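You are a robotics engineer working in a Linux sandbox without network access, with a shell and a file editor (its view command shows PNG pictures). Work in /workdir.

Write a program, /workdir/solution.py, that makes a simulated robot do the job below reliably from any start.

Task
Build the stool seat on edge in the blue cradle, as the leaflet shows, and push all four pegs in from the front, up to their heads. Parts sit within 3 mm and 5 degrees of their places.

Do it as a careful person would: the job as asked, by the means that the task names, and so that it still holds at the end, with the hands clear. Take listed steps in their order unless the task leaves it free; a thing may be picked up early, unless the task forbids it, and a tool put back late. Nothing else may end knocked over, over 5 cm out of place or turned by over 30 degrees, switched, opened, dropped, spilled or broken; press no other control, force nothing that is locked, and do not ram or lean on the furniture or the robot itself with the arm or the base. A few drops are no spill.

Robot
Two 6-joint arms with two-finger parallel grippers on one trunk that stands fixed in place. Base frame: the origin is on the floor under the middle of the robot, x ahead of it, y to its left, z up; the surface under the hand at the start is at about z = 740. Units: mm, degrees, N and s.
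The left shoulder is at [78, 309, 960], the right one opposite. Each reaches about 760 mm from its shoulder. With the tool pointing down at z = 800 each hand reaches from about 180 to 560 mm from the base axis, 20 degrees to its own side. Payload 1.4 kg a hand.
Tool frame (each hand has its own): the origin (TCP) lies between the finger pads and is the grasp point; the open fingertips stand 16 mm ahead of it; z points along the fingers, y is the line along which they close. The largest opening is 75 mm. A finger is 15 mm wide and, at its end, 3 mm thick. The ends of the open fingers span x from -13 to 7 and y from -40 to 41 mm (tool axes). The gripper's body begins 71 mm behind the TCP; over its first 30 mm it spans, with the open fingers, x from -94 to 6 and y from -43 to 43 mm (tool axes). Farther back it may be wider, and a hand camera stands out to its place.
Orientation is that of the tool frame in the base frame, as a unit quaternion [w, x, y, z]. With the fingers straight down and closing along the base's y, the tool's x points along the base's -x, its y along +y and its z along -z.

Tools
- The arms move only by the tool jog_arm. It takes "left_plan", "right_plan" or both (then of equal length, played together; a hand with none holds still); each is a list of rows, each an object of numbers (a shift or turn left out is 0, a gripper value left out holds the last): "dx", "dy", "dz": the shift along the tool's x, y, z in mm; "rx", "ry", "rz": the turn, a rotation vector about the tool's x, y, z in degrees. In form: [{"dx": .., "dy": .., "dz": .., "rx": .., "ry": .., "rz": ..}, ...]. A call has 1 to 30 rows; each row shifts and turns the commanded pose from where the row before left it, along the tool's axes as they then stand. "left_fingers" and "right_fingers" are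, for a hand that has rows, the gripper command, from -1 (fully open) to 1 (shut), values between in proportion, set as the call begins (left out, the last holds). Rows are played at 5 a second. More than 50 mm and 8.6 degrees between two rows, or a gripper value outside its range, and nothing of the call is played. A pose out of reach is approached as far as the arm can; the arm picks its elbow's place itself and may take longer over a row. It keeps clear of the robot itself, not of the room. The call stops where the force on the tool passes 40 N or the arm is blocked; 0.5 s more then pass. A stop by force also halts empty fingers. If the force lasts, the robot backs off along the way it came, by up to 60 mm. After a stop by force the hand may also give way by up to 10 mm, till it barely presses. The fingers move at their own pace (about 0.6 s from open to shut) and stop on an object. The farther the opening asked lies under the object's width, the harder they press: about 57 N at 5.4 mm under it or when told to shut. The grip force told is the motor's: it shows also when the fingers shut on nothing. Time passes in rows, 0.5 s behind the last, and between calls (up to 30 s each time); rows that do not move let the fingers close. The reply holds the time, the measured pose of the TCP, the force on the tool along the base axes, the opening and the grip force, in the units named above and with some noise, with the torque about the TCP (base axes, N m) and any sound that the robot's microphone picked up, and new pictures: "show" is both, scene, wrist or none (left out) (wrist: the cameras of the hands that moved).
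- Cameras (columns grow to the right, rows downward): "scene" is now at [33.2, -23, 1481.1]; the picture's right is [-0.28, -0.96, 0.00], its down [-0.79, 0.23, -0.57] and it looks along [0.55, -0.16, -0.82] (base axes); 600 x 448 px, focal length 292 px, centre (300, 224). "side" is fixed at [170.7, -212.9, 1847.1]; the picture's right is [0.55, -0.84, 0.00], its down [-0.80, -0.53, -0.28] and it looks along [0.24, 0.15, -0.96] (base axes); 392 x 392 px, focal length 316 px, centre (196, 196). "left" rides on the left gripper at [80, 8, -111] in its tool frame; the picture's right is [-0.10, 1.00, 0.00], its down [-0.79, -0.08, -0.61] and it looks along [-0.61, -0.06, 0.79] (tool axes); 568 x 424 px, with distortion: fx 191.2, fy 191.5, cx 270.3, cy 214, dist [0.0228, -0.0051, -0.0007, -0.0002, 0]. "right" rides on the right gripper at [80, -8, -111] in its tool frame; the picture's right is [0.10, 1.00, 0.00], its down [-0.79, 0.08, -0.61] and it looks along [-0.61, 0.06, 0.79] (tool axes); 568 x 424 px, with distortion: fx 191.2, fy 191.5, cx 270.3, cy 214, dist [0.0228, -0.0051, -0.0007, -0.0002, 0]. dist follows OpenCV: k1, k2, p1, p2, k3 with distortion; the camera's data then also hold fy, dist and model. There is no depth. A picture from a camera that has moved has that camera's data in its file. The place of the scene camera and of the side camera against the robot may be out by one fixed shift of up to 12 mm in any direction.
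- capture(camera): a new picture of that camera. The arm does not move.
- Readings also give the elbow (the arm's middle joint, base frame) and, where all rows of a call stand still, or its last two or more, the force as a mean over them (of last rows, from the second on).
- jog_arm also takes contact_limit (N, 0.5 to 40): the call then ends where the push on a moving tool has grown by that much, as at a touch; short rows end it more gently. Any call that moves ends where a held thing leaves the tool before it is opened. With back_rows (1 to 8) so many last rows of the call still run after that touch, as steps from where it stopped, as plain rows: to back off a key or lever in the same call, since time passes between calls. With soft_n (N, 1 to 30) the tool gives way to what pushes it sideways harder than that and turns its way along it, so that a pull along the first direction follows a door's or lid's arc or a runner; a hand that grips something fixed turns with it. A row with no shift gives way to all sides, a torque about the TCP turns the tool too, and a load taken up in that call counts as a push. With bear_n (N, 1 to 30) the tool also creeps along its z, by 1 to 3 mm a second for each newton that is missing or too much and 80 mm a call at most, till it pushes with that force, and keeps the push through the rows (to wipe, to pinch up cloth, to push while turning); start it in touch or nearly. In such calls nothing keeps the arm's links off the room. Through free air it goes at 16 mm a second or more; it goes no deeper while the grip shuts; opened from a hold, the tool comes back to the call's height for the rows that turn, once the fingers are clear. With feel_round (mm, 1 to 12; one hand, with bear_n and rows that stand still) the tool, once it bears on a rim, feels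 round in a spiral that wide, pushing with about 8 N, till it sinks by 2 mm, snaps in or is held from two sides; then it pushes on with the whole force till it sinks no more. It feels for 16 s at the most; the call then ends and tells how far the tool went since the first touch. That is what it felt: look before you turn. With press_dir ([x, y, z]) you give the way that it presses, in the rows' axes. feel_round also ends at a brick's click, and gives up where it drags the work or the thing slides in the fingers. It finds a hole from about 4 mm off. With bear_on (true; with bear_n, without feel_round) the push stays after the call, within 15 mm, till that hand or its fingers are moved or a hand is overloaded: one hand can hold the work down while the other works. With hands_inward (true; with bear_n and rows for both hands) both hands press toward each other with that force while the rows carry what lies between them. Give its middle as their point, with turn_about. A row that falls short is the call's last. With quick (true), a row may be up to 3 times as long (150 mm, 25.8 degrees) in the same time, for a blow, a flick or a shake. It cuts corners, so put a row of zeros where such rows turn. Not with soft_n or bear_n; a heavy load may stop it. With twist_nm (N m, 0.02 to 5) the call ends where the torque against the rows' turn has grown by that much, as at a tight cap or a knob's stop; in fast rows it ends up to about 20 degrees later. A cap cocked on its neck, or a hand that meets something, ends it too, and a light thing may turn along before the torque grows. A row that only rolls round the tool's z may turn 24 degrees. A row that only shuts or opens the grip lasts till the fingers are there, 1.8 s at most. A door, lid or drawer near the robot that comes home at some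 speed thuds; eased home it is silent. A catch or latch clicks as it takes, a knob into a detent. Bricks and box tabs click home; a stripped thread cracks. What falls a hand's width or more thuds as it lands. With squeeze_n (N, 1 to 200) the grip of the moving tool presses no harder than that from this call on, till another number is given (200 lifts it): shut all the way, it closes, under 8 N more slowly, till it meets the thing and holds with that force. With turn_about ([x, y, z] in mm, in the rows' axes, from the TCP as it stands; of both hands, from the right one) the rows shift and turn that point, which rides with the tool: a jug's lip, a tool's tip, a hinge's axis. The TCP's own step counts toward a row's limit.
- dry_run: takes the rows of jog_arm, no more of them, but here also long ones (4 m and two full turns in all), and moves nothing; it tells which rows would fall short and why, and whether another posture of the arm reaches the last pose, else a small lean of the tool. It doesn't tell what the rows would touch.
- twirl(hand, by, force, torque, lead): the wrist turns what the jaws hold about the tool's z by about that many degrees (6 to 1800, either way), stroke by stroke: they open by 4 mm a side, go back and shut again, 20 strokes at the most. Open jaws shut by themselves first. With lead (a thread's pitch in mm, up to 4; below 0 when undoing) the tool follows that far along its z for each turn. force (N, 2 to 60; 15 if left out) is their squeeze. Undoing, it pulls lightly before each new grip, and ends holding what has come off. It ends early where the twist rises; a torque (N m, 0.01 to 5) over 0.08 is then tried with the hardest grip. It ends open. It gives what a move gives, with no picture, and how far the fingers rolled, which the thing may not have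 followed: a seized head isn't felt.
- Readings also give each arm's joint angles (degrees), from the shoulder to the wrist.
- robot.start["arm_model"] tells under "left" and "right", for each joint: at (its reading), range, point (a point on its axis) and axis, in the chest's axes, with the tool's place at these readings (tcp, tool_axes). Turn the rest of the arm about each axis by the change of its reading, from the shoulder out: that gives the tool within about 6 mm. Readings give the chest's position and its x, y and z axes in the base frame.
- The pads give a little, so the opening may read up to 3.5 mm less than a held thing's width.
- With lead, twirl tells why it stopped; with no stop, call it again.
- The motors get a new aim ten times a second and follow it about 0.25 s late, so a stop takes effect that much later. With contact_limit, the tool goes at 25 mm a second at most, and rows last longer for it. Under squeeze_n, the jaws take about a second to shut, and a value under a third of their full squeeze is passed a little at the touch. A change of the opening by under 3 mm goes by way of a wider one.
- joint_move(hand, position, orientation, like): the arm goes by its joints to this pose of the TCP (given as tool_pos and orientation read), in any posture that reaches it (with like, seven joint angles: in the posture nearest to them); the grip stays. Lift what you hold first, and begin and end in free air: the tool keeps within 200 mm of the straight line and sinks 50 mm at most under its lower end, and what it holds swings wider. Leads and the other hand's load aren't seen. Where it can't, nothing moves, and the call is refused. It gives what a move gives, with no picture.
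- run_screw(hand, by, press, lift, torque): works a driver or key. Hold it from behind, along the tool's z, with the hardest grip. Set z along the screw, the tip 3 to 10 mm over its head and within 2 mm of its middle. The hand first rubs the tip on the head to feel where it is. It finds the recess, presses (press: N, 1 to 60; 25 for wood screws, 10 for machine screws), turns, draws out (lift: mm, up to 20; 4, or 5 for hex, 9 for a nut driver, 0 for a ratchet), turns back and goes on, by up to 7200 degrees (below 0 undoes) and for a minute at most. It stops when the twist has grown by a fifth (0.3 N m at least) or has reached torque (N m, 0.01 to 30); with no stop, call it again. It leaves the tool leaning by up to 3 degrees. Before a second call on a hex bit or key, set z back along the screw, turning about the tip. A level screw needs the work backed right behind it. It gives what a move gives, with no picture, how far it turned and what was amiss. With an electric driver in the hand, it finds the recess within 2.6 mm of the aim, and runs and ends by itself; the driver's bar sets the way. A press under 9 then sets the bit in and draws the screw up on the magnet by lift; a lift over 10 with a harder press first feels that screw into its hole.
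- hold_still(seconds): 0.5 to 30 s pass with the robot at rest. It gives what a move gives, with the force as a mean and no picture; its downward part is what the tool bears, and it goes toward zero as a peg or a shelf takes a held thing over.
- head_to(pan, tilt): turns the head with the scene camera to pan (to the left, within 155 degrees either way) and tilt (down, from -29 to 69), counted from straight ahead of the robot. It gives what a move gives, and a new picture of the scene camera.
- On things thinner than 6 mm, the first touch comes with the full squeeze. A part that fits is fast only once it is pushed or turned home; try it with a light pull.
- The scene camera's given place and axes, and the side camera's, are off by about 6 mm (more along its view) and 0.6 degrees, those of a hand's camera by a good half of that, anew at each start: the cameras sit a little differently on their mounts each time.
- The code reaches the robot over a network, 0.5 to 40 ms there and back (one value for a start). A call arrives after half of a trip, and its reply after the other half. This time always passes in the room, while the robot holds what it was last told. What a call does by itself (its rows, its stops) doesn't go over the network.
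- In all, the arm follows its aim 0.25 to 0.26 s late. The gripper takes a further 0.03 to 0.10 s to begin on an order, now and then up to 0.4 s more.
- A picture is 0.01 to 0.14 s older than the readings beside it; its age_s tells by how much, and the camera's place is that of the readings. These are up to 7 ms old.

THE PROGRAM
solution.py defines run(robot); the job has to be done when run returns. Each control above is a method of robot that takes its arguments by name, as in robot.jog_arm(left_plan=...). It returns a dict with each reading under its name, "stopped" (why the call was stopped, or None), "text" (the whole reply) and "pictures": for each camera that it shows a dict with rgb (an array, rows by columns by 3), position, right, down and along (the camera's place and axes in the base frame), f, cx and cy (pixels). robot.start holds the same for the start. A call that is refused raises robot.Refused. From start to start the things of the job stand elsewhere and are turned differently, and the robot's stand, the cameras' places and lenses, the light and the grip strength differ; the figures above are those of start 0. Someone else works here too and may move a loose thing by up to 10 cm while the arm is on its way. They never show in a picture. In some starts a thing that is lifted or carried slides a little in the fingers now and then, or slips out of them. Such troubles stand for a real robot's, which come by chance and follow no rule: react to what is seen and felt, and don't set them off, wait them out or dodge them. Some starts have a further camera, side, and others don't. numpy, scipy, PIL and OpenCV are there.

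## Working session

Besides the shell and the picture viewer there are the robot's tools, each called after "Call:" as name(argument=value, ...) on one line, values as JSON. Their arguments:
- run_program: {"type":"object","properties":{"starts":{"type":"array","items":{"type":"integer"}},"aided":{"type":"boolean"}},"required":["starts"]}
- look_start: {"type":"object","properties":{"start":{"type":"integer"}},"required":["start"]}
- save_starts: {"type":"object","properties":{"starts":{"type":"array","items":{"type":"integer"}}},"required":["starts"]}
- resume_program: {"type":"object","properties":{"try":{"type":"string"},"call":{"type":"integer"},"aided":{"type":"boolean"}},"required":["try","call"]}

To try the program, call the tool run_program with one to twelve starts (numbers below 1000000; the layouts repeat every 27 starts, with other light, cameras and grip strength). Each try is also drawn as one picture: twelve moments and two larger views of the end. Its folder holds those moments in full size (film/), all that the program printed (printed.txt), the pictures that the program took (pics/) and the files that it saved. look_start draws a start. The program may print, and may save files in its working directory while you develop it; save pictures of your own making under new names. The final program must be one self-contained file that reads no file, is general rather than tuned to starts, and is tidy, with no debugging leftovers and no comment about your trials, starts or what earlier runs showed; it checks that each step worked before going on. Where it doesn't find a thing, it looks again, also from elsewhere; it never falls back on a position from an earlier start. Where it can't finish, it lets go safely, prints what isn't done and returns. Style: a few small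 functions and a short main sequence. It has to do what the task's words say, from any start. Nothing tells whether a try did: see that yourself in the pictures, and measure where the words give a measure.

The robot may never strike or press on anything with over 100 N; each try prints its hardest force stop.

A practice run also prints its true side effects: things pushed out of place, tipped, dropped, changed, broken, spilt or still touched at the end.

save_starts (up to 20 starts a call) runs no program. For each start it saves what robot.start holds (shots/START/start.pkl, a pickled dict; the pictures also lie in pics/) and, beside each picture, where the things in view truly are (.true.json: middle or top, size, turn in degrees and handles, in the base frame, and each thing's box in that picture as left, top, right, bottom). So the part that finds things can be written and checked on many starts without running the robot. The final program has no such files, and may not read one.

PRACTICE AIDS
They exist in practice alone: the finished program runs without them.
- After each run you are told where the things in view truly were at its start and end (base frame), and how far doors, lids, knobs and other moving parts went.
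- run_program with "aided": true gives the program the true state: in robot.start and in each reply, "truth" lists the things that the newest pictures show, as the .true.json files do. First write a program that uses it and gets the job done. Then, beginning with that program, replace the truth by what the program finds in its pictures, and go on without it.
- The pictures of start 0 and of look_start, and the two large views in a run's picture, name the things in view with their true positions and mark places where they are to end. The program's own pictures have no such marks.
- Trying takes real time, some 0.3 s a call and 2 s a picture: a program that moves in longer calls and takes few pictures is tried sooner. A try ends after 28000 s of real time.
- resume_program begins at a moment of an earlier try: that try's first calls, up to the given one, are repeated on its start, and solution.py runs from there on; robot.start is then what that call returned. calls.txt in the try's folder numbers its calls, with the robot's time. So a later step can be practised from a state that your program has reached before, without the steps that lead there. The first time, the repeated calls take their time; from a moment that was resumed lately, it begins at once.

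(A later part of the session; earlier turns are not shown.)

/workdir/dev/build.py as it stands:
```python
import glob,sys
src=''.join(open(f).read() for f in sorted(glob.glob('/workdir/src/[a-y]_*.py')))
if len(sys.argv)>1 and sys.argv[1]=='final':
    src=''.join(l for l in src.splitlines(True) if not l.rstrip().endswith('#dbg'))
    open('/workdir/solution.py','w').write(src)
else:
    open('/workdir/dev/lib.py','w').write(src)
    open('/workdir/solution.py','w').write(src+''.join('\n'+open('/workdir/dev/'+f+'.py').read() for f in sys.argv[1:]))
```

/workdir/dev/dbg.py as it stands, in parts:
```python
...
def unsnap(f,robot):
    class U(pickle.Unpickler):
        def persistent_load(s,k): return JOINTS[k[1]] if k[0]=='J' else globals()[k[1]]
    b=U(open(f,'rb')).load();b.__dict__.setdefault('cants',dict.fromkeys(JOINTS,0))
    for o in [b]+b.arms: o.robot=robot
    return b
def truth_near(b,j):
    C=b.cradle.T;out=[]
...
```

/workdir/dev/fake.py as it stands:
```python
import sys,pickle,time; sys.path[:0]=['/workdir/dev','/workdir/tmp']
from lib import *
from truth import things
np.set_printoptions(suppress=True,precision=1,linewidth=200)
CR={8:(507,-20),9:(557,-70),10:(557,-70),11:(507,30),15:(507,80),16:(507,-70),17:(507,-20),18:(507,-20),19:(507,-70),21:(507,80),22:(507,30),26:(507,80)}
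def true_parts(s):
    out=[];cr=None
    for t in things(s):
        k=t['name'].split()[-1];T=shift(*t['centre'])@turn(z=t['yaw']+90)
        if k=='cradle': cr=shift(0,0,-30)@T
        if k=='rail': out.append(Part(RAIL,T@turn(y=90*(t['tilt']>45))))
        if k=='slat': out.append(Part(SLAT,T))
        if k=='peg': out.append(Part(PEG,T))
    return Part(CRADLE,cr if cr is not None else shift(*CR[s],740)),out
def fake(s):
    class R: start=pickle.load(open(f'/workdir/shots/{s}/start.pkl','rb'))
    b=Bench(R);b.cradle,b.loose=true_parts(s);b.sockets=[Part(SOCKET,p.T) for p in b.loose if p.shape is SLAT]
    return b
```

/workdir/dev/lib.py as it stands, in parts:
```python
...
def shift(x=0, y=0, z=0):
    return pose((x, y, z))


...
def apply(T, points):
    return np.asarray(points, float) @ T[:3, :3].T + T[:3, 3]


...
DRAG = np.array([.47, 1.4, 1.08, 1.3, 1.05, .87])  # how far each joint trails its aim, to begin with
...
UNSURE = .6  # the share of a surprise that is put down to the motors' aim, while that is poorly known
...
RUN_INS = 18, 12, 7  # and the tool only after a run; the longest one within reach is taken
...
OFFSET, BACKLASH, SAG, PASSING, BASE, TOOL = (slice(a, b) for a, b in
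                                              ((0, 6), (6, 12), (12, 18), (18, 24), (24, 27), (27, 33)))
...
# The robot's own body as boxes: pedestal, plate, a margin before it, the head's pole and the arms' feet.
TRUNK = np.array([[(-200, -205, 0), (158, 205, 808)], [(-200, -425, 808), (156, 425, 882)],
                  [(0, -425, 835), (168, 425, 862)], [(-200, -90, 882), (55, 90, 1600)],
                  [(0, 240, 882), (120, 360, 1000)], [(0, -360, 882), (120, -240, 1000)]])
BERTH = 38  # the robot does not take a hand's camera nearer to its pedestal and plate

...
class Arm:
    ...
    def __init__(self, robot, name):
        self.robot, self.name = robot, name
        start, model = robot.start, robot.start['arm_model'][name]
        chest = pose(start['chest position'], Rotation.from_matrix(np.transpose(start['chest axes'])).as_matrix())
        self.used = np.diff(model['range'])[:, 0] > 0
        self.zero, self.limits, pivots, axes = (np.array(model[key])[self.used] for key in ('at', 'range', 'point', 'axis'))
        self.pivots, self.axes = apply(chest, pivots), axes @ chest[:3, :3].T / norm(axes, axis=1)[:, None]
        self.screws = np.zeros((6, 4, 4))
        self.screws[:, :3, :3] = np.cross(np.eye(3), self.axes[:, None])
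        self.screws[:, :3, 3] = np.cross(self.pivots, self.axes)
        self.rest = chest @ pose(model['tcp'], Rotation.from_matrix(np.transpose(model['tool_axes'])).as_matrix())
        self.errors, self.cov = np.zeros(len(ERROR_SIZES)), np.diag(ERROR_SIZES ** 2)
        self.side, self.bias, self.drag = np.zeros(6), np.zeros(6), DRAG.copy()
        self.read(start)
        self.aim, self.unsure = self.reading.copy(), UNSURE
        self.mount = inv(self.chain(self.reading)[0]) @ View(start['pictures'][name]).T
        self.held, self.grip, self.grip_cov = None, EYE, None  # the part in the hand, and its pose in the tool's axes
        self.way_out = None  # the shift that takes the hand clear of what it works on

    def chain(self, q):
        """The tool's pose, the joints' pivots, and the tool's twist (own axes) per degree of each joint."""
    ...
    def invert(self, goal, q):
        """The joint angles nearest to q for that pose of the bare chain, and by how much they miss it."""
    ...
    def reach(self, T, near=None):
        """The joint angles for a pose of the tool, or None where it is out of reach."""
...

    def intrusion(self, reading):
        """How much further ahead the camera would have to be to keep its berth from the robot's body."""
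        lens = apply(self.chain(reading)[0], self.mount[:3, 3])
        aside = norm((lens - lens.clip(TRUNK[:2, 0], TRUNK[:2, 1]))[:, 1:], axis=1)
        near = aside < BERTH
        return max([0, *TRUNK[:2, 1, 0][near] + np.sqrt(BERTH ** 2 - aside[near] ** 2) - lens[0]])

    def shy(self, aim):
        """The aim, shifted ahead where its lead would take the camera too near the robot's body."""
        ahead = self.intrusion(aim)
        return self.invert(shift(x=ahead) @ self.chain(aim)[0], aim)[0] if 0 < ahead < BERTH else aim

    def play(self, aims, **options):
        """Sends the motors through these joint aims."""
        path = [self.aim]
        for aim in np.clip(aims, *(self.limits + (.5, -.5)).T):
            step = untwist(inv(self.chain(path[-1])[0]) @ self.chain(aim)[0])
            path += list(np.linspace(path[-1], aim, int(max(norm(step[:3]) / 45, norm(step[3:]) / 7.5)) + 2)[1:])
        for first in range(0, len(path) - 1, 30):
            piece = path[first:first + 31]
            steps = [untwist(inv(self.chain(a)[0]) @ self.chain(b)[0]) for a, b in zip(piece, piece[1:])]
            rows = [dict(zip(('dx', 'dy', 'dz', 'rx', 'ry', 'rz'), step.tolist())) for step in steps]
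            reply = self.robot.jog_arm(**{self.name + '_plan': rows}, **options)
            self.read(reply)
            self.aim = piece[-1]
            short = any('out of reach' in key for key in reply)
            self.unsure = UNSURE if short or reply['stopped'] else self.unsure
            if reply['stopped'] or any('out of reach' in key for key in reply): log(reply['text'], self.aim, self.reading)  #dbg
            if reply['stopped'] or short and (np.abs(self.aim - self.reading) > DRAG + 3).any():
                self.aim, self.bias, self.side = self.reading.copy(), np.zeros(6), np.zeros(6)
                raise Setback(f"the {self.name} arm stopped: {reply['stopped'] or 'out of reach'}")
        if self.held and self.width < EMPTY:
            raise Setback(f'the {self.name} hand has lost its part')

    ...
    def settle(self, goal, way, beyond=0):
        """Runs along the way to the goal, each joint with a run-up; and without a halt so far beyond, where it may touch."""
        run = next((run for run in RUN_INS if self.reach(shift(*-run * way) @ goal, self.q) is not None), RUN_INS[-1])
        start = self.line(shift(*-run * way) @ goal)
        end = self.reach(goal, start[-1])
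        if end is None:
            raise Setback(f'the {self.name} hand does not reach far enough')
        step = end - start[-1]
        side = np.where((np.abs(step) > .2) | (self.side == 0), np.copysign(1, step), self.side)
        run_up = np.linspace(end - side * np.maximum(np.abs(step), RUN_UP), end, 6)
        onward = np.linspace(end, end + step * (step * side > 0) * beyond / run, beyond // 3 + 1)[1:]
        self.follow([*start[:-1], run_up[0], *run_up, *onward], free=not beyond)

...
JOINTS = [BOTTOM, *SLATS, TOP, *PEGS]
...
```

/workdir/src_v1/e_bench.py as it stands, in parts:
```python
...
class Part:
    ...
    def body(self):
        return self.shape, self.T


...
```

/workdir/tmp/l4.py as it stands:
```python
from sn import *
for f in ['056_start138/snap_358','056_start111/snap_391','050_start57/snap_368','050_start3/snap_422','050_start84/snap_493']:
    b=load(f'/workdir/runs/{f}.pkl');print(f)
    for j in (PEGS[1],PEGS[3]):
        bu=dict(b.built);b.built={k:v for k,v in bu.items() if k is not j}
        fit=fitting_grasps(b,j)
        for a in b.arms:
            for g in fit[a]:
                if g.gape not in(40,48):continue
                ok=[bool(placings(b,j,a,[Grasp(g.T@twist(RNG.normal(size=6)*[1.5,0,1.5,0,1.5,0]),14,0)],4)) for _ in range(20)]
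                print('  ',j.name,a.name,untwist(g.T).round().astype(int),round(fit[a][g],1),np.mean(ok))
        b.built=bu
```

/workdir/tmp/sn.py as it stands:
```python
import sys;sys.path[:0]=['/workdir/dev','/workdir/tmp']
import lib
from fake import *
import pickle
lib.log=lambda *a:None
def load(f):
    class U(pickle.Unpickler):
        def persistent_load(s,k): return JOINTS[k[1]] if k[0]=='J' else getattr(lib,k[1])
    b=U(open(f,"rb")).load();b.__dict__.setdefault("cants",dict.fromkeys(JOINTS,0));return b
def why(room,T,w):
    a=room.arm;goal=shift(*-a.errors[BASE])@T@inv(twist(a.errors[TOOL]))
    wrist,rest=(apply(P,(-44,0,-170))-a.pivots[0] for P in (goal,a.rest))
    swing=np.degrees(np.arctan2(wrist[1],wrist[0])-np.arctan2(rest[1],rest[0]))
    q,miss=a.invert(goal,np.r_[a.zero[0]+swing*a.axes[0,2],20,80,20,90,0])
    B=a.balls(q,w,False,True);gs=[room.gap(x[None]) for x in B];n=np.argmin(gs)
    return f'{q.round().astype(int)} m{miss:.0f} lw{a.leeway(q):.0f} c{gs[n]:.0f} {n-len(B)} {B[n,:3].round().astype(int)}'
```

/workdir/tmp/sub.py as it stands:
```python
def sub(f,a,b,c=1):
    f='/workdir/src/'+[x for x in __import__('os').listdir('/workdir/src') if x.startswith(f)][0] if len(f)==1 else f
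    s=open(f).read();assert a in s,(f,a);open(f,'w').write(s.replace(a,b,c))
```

```bash
cd /workdir && export OMP_NUM_THREADS=1 OPENBLAS_NUM_THREADS=1 && cat > tmp/l6.py <<'E'
from sn import *
b=load('/workdir/runs/058_start138/snap_36.pkl');a=b.arms[0]
out=pickle.load(open('/workdir/runs/059_start138/probe.pkl','rb'))
def feat(r):
    T,p,_=a.chain(np.array(r,float));lens=apply(T,a.mount[:3,3]);d=norm(lens-lens.clip(TRUNK[:2,0],TRUNK[:2,1]),axis=1)
    return f'{np.round(r,1)} el {p[2].round()} w {p[3].round()} {p[4].round()} mo {apply(T,(-44,0,-120)).round()} lens {lens.round()} d {d.round()}'
print(feat(out[0][0][0]))
rows=[(k,Q,w) for Q,k,w in out if k and 'body' in w]
for k,Q,w in sorted(rows,key=lambda r:a.chain(r[1][r[0]])[1][3][0])[::2]: print(k,feat((Q[k]+Q[k-1])/2))
E
cd tmp && python3 l6.py
```

```text
[ 77.4  71.6  57.2 -11.3 119.4  15.5] el [ 119.   36. 1044.] w [ 169. -187.  937.] [ 187. -269.  938.] mo [ 213. -281.  885.] lens [ 192. -249.  765.] d [56. 56.]
8 [ 80.4  71.6  57.6 -11.3 123.4  12.4] el [ 105.   33. 1044.] w [ 143. -191.  935.] [ 157. -274.  936.] mo [ 185. -285.  883.] lens [ 173. -247.  764.] d [45. 47.]
4 [ 79.8  70.9  58.9 -13.1 120.2  12.8] el [ 108.   35. 1046.] w [ 148. -188.  935.] [ 163. -271.  937.] mo [ 189. -284.  884.] lens [ 175. -249.  765.] d [47. 47.]
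6 [ 79.6  71.6  57.2 -17.7 120.4  15.5] el [ 109.   34. 1044.] w [ 150. -191.  937.] [ 165. -273.  948.] mo [ 192. -291.  896.] lens [ 176. -272.  774.] d [69. 39.]
7 [ 79.1  71.6  60.3 -14.1 119.4  15.5] el [ 111.   34. 1044.] w [ 153. -184.  925.] [ 169. -266.  925.] mo [ 195. -279.  871.] lens [ 175. -245.  752.] d [44. 59.]
6 [ 79.   69.3  57.2 -11.8 119.8  15.5] el [ 111.   38. 1053.] w [ 155. -191.  956.] [ 171. -273.  961.] mo [ 197. -288.  908.] lens [ 179. -261.  787.] d [60. 31.]
3 [ 78.6  72.9  57.7 -11.3 119.4  16.5] el [ 114.   33. 1038.] w [ 159. -188.  924.] [ 175. -270.  922.] mo [ 201. -281.  868.] lens [ 179. -246.  750.] d [46. 62.]
9 [ 78.5  68.2  59.8 -12.5 117.   15.5] el [ 113.   40. 1058.] w [ 159. -185.  955.] [ 175. -267.  959.] mo [ 200. -283.  905.] lens [ 180. -254.  785.] d [54. 33.]
6 [ 78.4  73.3  57.2 -10.8 119.4  15.5] el [ 115.   33. 1036.] w [ 160. -188.  922.] [ 177. -270.  920.] mo [ 202. -281.  866.] lens [ 181. -244.  748.] d [45. 65.]
4 [ 78.1  71.   61.8 -11.3 121.3  12.9] el [ 116.   36. 1046.] w [ 161. -179.  923.] [ 178. -261.  918.] mo [ 205. -269.  864.] lens [ 188. -225.  748.] d [36. 68.]
9 [ 78.5  71.6  51.9  -9.8 125.3  15.5] el [ 114.   35. 1044.] w [ 161. -198.  959.] [ 178. -280.  965.] mo [ 208. -293.  914.] lens [ 192. -268.  792.] d [72. 39.]
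6 [ 78.2  73.7  57.2 -11.3 120.6  16.2] el [ 116.   32. 1034.] w [ 162. -187.  919.] [ 179. -269.  917.] mo [ 205. -279.  863.] lens [ 184. -244.  745.] d [47. 69.]
9 [ 77.9  71.6  62.  -15.7 113.1  15.5] el [ 116.   36. 1044.] w [ 162. -178.  918.] [ 180. -261.  919.] mo [ 202. -276.  864.] lens [ 179. -241.  746.] d [42. 66.]
5 [ 77.6  70.7  62.9 -11.3 119.4  14.9] el [ 118.   37. 1047.] w [ 165. -177.  922.] [ 182. -258.  915.] mo [ 207. -266.  861.] lens [ 186. -223.  745.] d [33. 70.]
7 [ 77.4  69.9  64.3 -11.3 116.8  15.5] el [ 118.   38. 1051.] w [ 166. -174.  923.] [ 184. -255.  916.] mo [ 207. -264.  860.] lens [ 183. -220.  745.] d [29. 68.]
3 [ 77.8  69.6  56.  -11.3 119.4  15.5] el [ 117.   39. 1052.] w [ 166. -190.  958.] [ 184. -272.  964.] mo [ 210. -287.  911.] lens [ 192. -261.  790.] d [65. 40.]
3 [ 77.7  69.9  56.1  -9.5 119.8  15.5] el [ 117.   38. 1051.] w [ 167. -190.  956.] [ 184. -272.  958.] mo [ 211. -285.  905.] lens [ 191. -255.  785.] d [60. 42.]
7 [ 77.4  71.6  61.5  -9.7 119.4  22.3] el [ 119.   36. 1044.] w [ 167. -179.  920.] [ 185. -260.  913.] mo [ 210. -267.  857.] lens [ 176. -233.  742.] d [34. 69.]
4 [ 77.4  72.6  60.  -11.3 118.1  15.5] el [ 119.   35. 1039.] w [ 167. -181.  917.] [ 185. -263.  913.] mo [ 210. -272.  858.] lens [ 187. -232.  742.] d [40. 73.]
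3 [ 77.4  72.3  59.6 -10.3 118.5  18.2] el [ 119.   35. 1040.] w [ 167. -182.  921.] [ 186. -264.  916.] mo [ 210. -273.  861.] lens [ 183. -236.  745.] d [40. 69.]
6 [ 77.4  72.8  59.6 -11.3 119.2  11.5] el [ 119.   34. 1038.] w [ 167. -182.  917.] [ 185. -263.  912.] mo [ 211. -272.  858.] lens [ 195. -227.  742.] d [43. 76.]
6 [ 77.4  72.8  59.5 -11.3 117.6  15.5] el [ 119.   34. 1038.] w [ 167. -182.  918.] [ 186. -264.  914.] mo [ 210. -274.  859.] lens [ 187. -234.  742.] d [41. 73.]
3 [ 77.5  73.5  58.1 -10.1 119.1  15.5] el [ 119.   33. 1035.] w [ 168. -184.  917.] [ 186. -266.  912.] mo [ 211. -275.  857.] lens [ 188. -234.  741.] d [42. 74.]
4 [ 77.4  73.2  58.5 -10.2 119.4  16. ] el [ 119.   34. 1036.] w [ 168. -184.  918.] [ 186. -265.  913.] mo [ 211. -274.  858.] lens [ 188. -234.  742.] d [42. 74.]
4 [ 77.4  73.3  57.9 -10.2 121.3  15.5] el [ 119.   34. 1036.] w [ 168. -185.  920.] [ 186. -267.  916.] mo [ 213. -275.  861.] lens [ 192. -235.  744.] d [45. 73.]
21 [ 77.4  62.9  57.2   3.7 119.4  15.5] el [ 115.   51. 1080.] w [ 168. -185. 1010.] [ 186. -267. 1002.] mo [ 211. -273.  946.] lens [ 188. -228.  832.] d [45. 32.]
19 [ 77.4  73.4  57.2 -35.  119.4  25.4] el [ 119.   33. 1035.] w [ 168. -186.  921.] [ 185. -262.  953.] mo [ 215. -292.  910.] lens [ 190. -320.  791.] d [119.  38.]
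9 [ 77.1  66.5  64.2  -5.8 117.8  26.2] el [ 118.   44. 1065.] w [ 168. -175.  951.] [ 187. -256.  941.] mo [ 211. -262.  885.] lens [ 169. -231.  771.] d [28. 39.]
16 [ 77.4  71.6  57.2 -22.9 119.4  25.6] el [ 119.   36. 1044.] w [ 169. -187.  937.] [ 186. -267.  955.] mo [ 215. -290.  906.] lens [ 184. -297.  785.] d [95. 36.]
10 [ 77.4  71.6  56.2 -14.3 115.9  27. ] el [ 119.   36. 1044.] w [ 169. -189.  941.] [ 187. -271.  948.] mo [ 212. -288.  895.] lens [ 173. -280.  777.] d [77. 36.]
6 [ 77.   71.6  62.5 -11.3 119.   15.5] el [ 121.   36. 1044.] w [ 170. -176.  916.] [ 189. -257.  910.] mo [ 214. -264.  855.] lens [ 190. -222.  739.] d [36. 77.]
8 [ 77.4  71.4  54.2 -16.1 116.4  20.3] el [ 119.   36. 1044.] w [ 170. -192.  950.] [ 188. -273.  962.] mo [ 214. -294.  911.] lens [ 188. -284.  789.] d [85. 37.]
5 [ 77.1  73.9  58.4 -11.3 117.9  13.8] el [ 121.   33. 1033.] w [ 171. -183.  913.] [ 190. -264.  909.] mo [ 214. -274.  854.] lens [ 194. -232.  738.] d [45. 80.]
8 [ 77.2  75.4  52.8  -2.7 127.8   7.8] el [ 121.   31. 1026.] w [ 172. -192.  922.] [ 190. -274.  911.] mo [ 220. -274.  858.] lens [ 210. -214.  748.] d [53. 81.]
5 [ 76.9  74.8  57.2 -11.6 119.4  17.2] el [ 122.   32. 1029.] w [ 173. -184.  910.] [ 192. -266.  906.] mo [ 217. -275.  852.] lens [ 193. -239.  735.] d [49. 82.]
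6 [ 76.2  73.3  59.4  -8.5 119.4  15.5] el [ 125.   35. 1036.] w [ 178. -179.  913.] [ 197. -260.  905.] mo [ 222. -266.  849.] lens [ 198. -220.  735.] d [43. 84.]
28 [ 73.7  66.5  79.  -24.9 146.7  41.8] el [ 134.   48. 1065.] w [ 187. -132.  897.] [ 210. -213.  894.] mo [ 248. -203.  847.] lens [ 222. -221.  726.] d [ 66. 106.]
10 [ 74.7  76.5  57.2 -11.3 116.6  25.5] el [ 133.   33. 1022.] w [ 190. -178.  896.] [ 212. -259.  890.] mo [ 236. -267.  834.] lens [ 195. -241.  719.] d [52. 97.]
```

```bash
cd /workdir && export OMP_NUM_THREADS=1 OPENBLAS_NUM_THREADS=1 && cat > tmp/l7.py <<'E'
from sn import *
from scipy.optimize import minimize
b=load('/workdir/runs/058_start138/snap_36.pkl');a=b.arms[0]
print('mount',a.mount[:3,3],[load(f'/workdir/runs/{f}.pkl').arms[0].mount[:3,3] for f in ('050_start57/snap_368','050_start3/snap_422')])
out=pickle.load(open('/workdir/runs/059_start138/probe.pkl','rb'))
def d(r,p=(80,8,-111)):
    lens=apply(a.chain(r)[0],p);return norm(lens-lens.clip(TRUNK[:2,0],TRUNK[:2,1]),axis=1)
ok=np.array([d(q) for Q,k,w in out for q in (Q if not k else Q[:k])])
print('accepted min',ok.min(0),np.sort(ok[:,0])[:6],np.sort(ok[:,1])[:6])
for Q,k,w in out:
    if k and 'body' in w and d(Q[k]).min()<50: print(k,d(Q[k-1]).round(1),d(Q[k]).round(1),apply(a.chain(Q[k])[0],(80,8,-111)).round(),a.chain(Q[k])[1][3].round())
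E
cd tmp && python3 l7.py | sort -t'[' -k3 | cut -c1-150 | head -70
```

```text
accepted min [6.5 0. ] [ 6.5  8.   9.6 11.2 12.7 14.3] [0. 0. 0. 0. 0. 0.]
19 [115.1  33.1] [118.2  31.9] [ 184. -320.  794.] [ 168. -186.  921.]
7 [26.6 63.4] [22.8 65.5] [ 177. -217.  746.] [ 165. -173.  922.]
9 [27.6 35.9] [24.8 34.3] [ 163. -229.  774.] [ 168. -174.  952.]
14 [27.1 66.2] [26.2 67.4] [ 184. -211.  747.] [ 165. -172.  920.]
5 [31.2 64.2] [26.4 67.6] [ 180. -220.  745.] [ 164. -175.  920.]
20 [27.6 77.9] [26.7 79.3] [ 183. -214.  733.] [ 178. -171.  910.]
7 [30.  66.3] [27.  68.8] [ 182. -218.  744.] [ 166. -174.  919.]
4 [33.9 62.1] [28.5 65.7] [ 182. -220.  748.] [ 160. -178.  921.]
7 [32.2 64.4] [28.9 67.1] [ 170. -231.  742.] [ 166. -178.  919.]
4 [35.6 62.7] [30.  66.9] [ 179. -227.  745.] [ 160. -180.  919.]
6 [33.2 70.8] [30.2 74.8] [ 185. -218.  739.] [ 170. -175.  915.]
12 [32.2 64.9] [30.3 66.4] [ 175. -230.  744.] [ 163. -179.  919.]
6 [34.3 63.1] [30.6 65.9] [ 176. -229.  745.] [ 161. -180.  920.]
4 [37.4 66. ] [32.8 71.1] [ 184. -225.  743.] [ 167. -179.  917.]
3 [39.5 62.1] [32.9 68.3] [ 176. -232.  743.] [ 167. -181.  918.]
4 [37.8 66.8] [33.  72.4] [ 181. -228.  740.] [ 167. -180.  915.]
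7 [36.8 67.6] [34.3 70.4] [ 183. -228.  743.] [ 166. -176.  916.]
6 [36.7 72.5] [34.4 76.7] [ 189. -221.  739.] [ 171. -173.  913.]
3 [40.9 66.4] [35.2 74.5] [ 182. -230.  738.] [ 167. -184.  913.]
12 [36.9 67.6] [35.4 69.3] [ 174. -237.  741.] [ 170. -185.  916.]
6 [38.3 67.1] [35.5 70.5] [ 182. -232.  742.] [ 167. -181.  916.]
4 [39.7 66.9] [35.5 72.5] [ 182. -231.  740.] [ 168. -183.  915.]
6 [38.3 77.2] [37.  82.2] [ 193. -217.  735.] [ 178. -178.  911.]
6 [39.  70.5] [37.1 74.3] [ 190. -224.  742.] [ 167. -181.  915.]
9 [39. 62.] [37.3 63.7] [ 173. -239.  747.] [ 162. -178.  917.]
16 [38.4 70.1] [38.5 71.1] [ 196. -210.  749.] [ 167. -180.  923.]
5 [41.5 73.2] [39.1 78.7] [ 189. -229.  736.] [ 171. -182.  910.]
3 [43.8 64.1] [39.5 70.9] [ 183. -235.  743.] [ 167. -187.  917.]
4 [42.6 66.2] [39.5 71.4] [ 186. -233.  743.] [ 168. -184.  917.]
3 [44.  66.3] [40.  74.1] [ 187. -233.  741.] [ 167. -181.  913.]
7 [41.9 67.7] [40.1 70.6] [ 183. -236.  743.] [ 168. -187.  917.]
7 [41.6 54.9] [40.2 56.1] [ 169. -244.  753.] [ 152. -184.  924.]
6 [42.7 60.2] [40.8 62.5] [ 175. -242.  748.] [ 159. -188.  921.]
3 [44.7 63.1] [40.9 69.6] [ 180. -239.  743.] [ 159. -187.  914.]
3 [44.5 56.6] [41.2 60.7] [ 171. -244.  749.] [ 157. -188.  921.]
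5 [43.1 71.6] [41.5 76.6] [ 193. -227.  741.] [ 170. -183.  914.]
8 [42.7 44. ] [41.7 43.4] [ 167. -246.  766.] [ 142. -191.  935.]
23 [42.4 96.5] [42.1 98.5] [ 195. -224.  718.] [ 189. -178.  896.]
6 [44.  63.9] [42.4 66.8] [ 178. -242.  745.] [ 161. -187.  917.]
21 [41.8 26.8] [42.9 26.5] [ 183. -227.  836.] [ 168. -185. 1012.]
6 [44.  44.8] [43.2 44.5] [ 164. -248.  764.] [ 146. -190.  935.]
4 [45.  44.4] [43.5 43. ] [ 167. -248.  766.] [ 145. -188.  935.]
3 [46.6 66.1] [44.  73.5] [ 190. -235.  743.] [ 168. -185.  916.]
5 [45.7 75.1] [44.  81.3] [ 188. -237.  733.] [ 173. -184.  907.]
5 [47.4 65.5] [46.2 69.4] [ 180. -246.  743.] [ 162. -179.  912.]
10 [48.2 90.8] [47.6 95.2] [ 191. -240.  719.] [ 192. -177.  894.]
8 [46.8 74.7] [47.9 77.3] [ 205. -211.  749.] [ 172. -193.  921.]
4 [48.3 36.5] [48.1 32.3] [ 166. -252.  777.] [ 150. -191.  947.]
4 [49.2 71.4] [48.2 78.1] [ 192. -239.  739.] [ 168. -183.  909.]
7 [48.3 85.2] [49.7 90.5] [ 207. -214.  733.] [ 180. -178.  906.]
9 [50.6 29.4] [50.5 26.7] [ 174. -253.  788.] [ 158. -185.  956.]
5 [51.9 34.5] [51.8 31.3] [ 184. -250.  795.] [ 168. -185.  965.]
5 [54.4 29.4] [55.6 23.8] [ 169. -259.  788.] [ 158. -191.  957.]
16 [56.5 26.8] [56.8 25.9] [ 181. -257.  803.] [ 169. -188.  970.]
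3 [55.4 39.3] [56.9 34.4] [ 186. -255.  791.] [ 166. -190.  959.]
6 [56.4 28.4] [57.7 23.8] [ 173. -261.  791.] [ 154. -191.  957.]
3 [55.1 42.5] [58.6 39.5] [ 164. -263.  769.] [ 153. -190.  937.]
3 [60.1 37.2] [63.9 32.2] [ 186. -262.  797.] [ 166. -191.  962.]
7 [63.3 36.1] [65.1 34.6] [ 188. -263.  796.] [ 171. -187.  961.]
8 [63.2 31. ] [65.3 28.1] [ 169. -269.  783.] [ 154. -196.  949.]
6 [65.1 37.1] [68.4 34.3] [ 169. -272.  776.] [ 148. -191.  937.]
4 [64.6 34.4] [68.7 30.4] [ 185. -268.  798.] [ 166. -192.  962.]
9 [68.1 34.8] [70.  33.3] [ 187. -269.  795.] [ 161. -198.  960.]
3 [65.4 36.5] [72.1 31. ] [ 185. -272.  798.] [ 167. -193.  961.]
9 [73.2 33.2] [75.9 31. ] [ 181. -277.  790.] [ 159. -195.  950.]
10 [73.5 32.9] [76.3 30.6] [ 168. -281.  780.] [ 169. -189.  941.]
8 [75.  35.4] [78.3 33.6] [ 186. -278.  793.] [ 173. -195.  957.]
8 [79.7 33.2] [83.7 30.8] [ 183. -285.  793.] [ 170. -192.  951.]
18 [83.8 33.3] [85.7 31.9] [ 173. -289.  781.] [ 143. -186.  925.]
```

```bash
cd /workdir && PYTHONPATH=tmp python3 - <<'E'
from sub import sub
sub('d','''        self.held, self.grip, self.grip_cov = None''','''        self.lens, self.berth = self.mount[:3, 3], BERTH  # where the robot takes its camera to be, and how far from its body
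        self.held, self.grip, self.grip_cov = None''')
sub('d','''    def intrusion(self, reading):
        """How much further ahead the camera would have to be to keep its berth from the robot's body."""
        lens = apply(self.chain(reading)[0], self.mount[:3, 3])
        aside = norm((lens - lens.clip(TRUNK[:2, 0], TRUNK[:2, 1]))[:, 1:], axis=1)
        near = aside < BERTH
        return max([0, *TRUNK[:2, 1, 0][near] + np.sqrt(BERTH ** 2 - aside[near] ** 2) - lens[0]])

    def shy(self, aim):
        """The aim, shifted ahead where its lead would take the camera too near the robot's body."""
        ahead = self.intrusion(aim)
        return self.invert(shift(x=ahead) @ self.chain(aim)[0], aim)[0] if 0 < ahead < BERTH else aim
''','''    def intrusion(self, reading, berth=BERTH):
        """How much further ahead the camera would have to be to keep its berth from the robot's body."""
        lens = apply(self.chain(reading)[0], self.lens)
        aside = norm((lens - lens.clip(TRUNK[:2, 0], TRUNK[:2, 1]))[:, 1:], axis=1)
        near = aside < berth
        return max([0, *TRUNK[:2, 1, 0][near] + np.sqrt(berth ** 2 - aside[near] ** 2) - lens[0]])

    def shy(self, aim):
        """The aim, shifted ahead where its lead would take the camera too near the robot's body."""
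        ahead = self.intrusion(aim, self.berth)
        return self.invert(shift(x=ahead) @ self.chain(aim)[0], aim)[0] if 0 < ahead < self.berth else aim
''')
sub('d','''            self.unsure = UNSURE if short''','''            self.berth += 4 * ("the robot's body" in reply['text'])
            self.unsure = UNSURE if short''')
sub('d','''        run = next((run for run in RUN_INS if self.reach(shift(*-run * way) @ goal, self.q) is not None), RUN_INS[-1])
''','''        for run in RUN_INS:
            q = self.reach(shift(*-run * way) @ goal, self.q)
            if q is not None and not self.intrusion(q - self.errors[OFFSET] + DRAG * np.sign(q - self.q), self.berth):
                break
''')
sub('d','''[(-200, -205, 0), (158, 205, 808)], [(-200, -425, 808), (156, 425, 882)]''','''[(-200, -205, 0), (154, 205, 805)], [(-200, -425, 805), (156, 425, 882)]''')
sub('d','''BERTH = 38 ''','''BERTH = 37 ''')
sub('dev/dbg.py','''    for o in [b]+b.arms: o.robot=robot
''','''    for o in [b]+b.arms: o.robot=robot
    for a,s in zip(b.arms,(1,-1)): a.__dict__.setdefault('lens',np.array([80,8*s,-111.]));a.__dict__.setdefault('berth',BERTH)
''')
sub('tmp/sn.py','''dict.fromkeys(JOINTS,0));return b''','''dict.fromkeys(JOINTS,0))
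    for a,s in zip(b.arms,(1,-1)): a.__dict__.setdefault('lens',np.array([80,8*s,-111.]));a.__dict__.setdefault('berth',BERTH)
    return b''')
E
export OMP_NUM_THREADS=1 OPENBLAS_NUM_THREADS=1; python3 dev/build.py dbg xr; cd tmp; python3 l4.py; python3 - <<'E'
from sn import *
for s in (0,3,5,9): print([a.lens.round(1) for a in fake(s).arms])
E
```

```text
056_start138/snap_358
   right peg of the top rail right [-20   0  13   0 155   0] 4.7 1.0
   right peg of the bottom rail left [-22   0   8   0 116   0] 12.2 0.7
056_start111/snap_391
   right peg of the top rail right [-20   0  13   0 155   0] 4.5 1.0
   right peg of the bottom rail left [-22   0   8   0 116   0] 15.5 0.8
050_start57/snap_368
   right peg of the top rail right [-20   0  13   0 155   0] 4.7 1.0
   right peg of the bottom rail left [-22   0   8   0 116   0] 13.9 0.95
050_start3/snap_422
   right peg of the top rail right [-20   0  13   0 155   0] 4.7 1.0
   right peg of the bottom rail left [-22   0   8   0 116   0] 12.5 0.8
050_start84/snap_493
   right peg of the top rail right [-20   0  13   0 155   0] 4.7 1.0
   right peg of the bottom rail left [-22   0   8   0 116   0] 12.0 0.85
[array([  80.8,    8.2, -110.4]), array([  80.5,   -6.8, -111.1])]
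[array([  80.5,    7.8, -110.7]), array([  81.1,   -8.3, -111.2])]
[array([  80.6,    8.1, -110.5]), array([  80. ,   -7.3, -111.1])]
[array([  80. ,    8.2, -110.3]), array([  79.6,   -8.1, -111.4])]
```

Call:
resume_program(try="056_start138", call=358, aided=true)

```text
start 138: the program ran to its end; ended at 1228 s after 78 calls; force stops 0; side effects: none; picture: runs/060_start138/film.png
truly, at the start (base frame, mm): seat slat middle [512.0, -15.0, 859.0], turned -135.0 degrees; seat slat middle [569.0, -72.0, 859.0], turned -135.0 degrees; seat slat middle [625.0, -128.0, 859.0], turned -135.0 degrees; mortised rail middle [116.0, -720.0, 755.0], turned -52.0 degrees; square peg middle [456.0, -114.0, 756.0], turned -135.0 degrees; square peg middle [199.0, -451.0, 756.0], turned -133.0 degrees; mortised rail middle [355.0, -548.0, 764.0], turned -120.0 degrees; square peg middle [527.0, -185.0, 756.0], turned -135.0 degrees; square peg middle [272.0, -518.0, 756.0], turned -133.0 degrees; seat cradle middle [380.0, -337.0, 770.0], turned -135.0 degrees; parts board middle [191.0, -532.0, 744.0], turned -133.0 degrees; seat leaflet middle [585.0, -542.0, 873.0], turned -135.0 degrees
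truly, at the end (base frame, mm): seat slat middle [432.0, -287.0, 884.0], turned -135.0 degrees; seat slat middle [381.0, -337.0, 884.0], turned -135.0 degrees; seat slat middle [330.0, -388.0, 884.0], turned -135.0 degrees; mortised rail middle [381.0, -337.0, 789.0], turned 45.0 degrees; square peg middle [321.0, -380.0, 979.0], turned -135.0 degrees; square peg middle [321.0, -380.0, 789.0], turned -45.0 degrees; mortised rail middle [381.0, -337.0, 979.0], turned 45.0 degrees; square peg middle [424.0, -278.0, 979.0], turned -135.0 degrees; square peg middle [423.0, -278.0, 789.0], turned -135.0 degrees; parts board middle [190.0, -533.0, 744.0], turned -133.0 degrees; seat cradle middle [380.0, -337.0, 770.0], turned -135.0 degrees; seat leaflet middle [585.0, -542.0, 873.0], turned -135.0 degrees
rpbr 3.9; rpbr 0.8; review 0.4 1.2 0.5 0.3; The seat is built and all four pegs are home.
```

```bash
cd /workdir && rm -rf src_v10pre && cp -r src src_v10 && python3 dev/build.py dbg && df -h . | tail -1
```

```text
/dev/vda        252G   12G   70G  15% /
```

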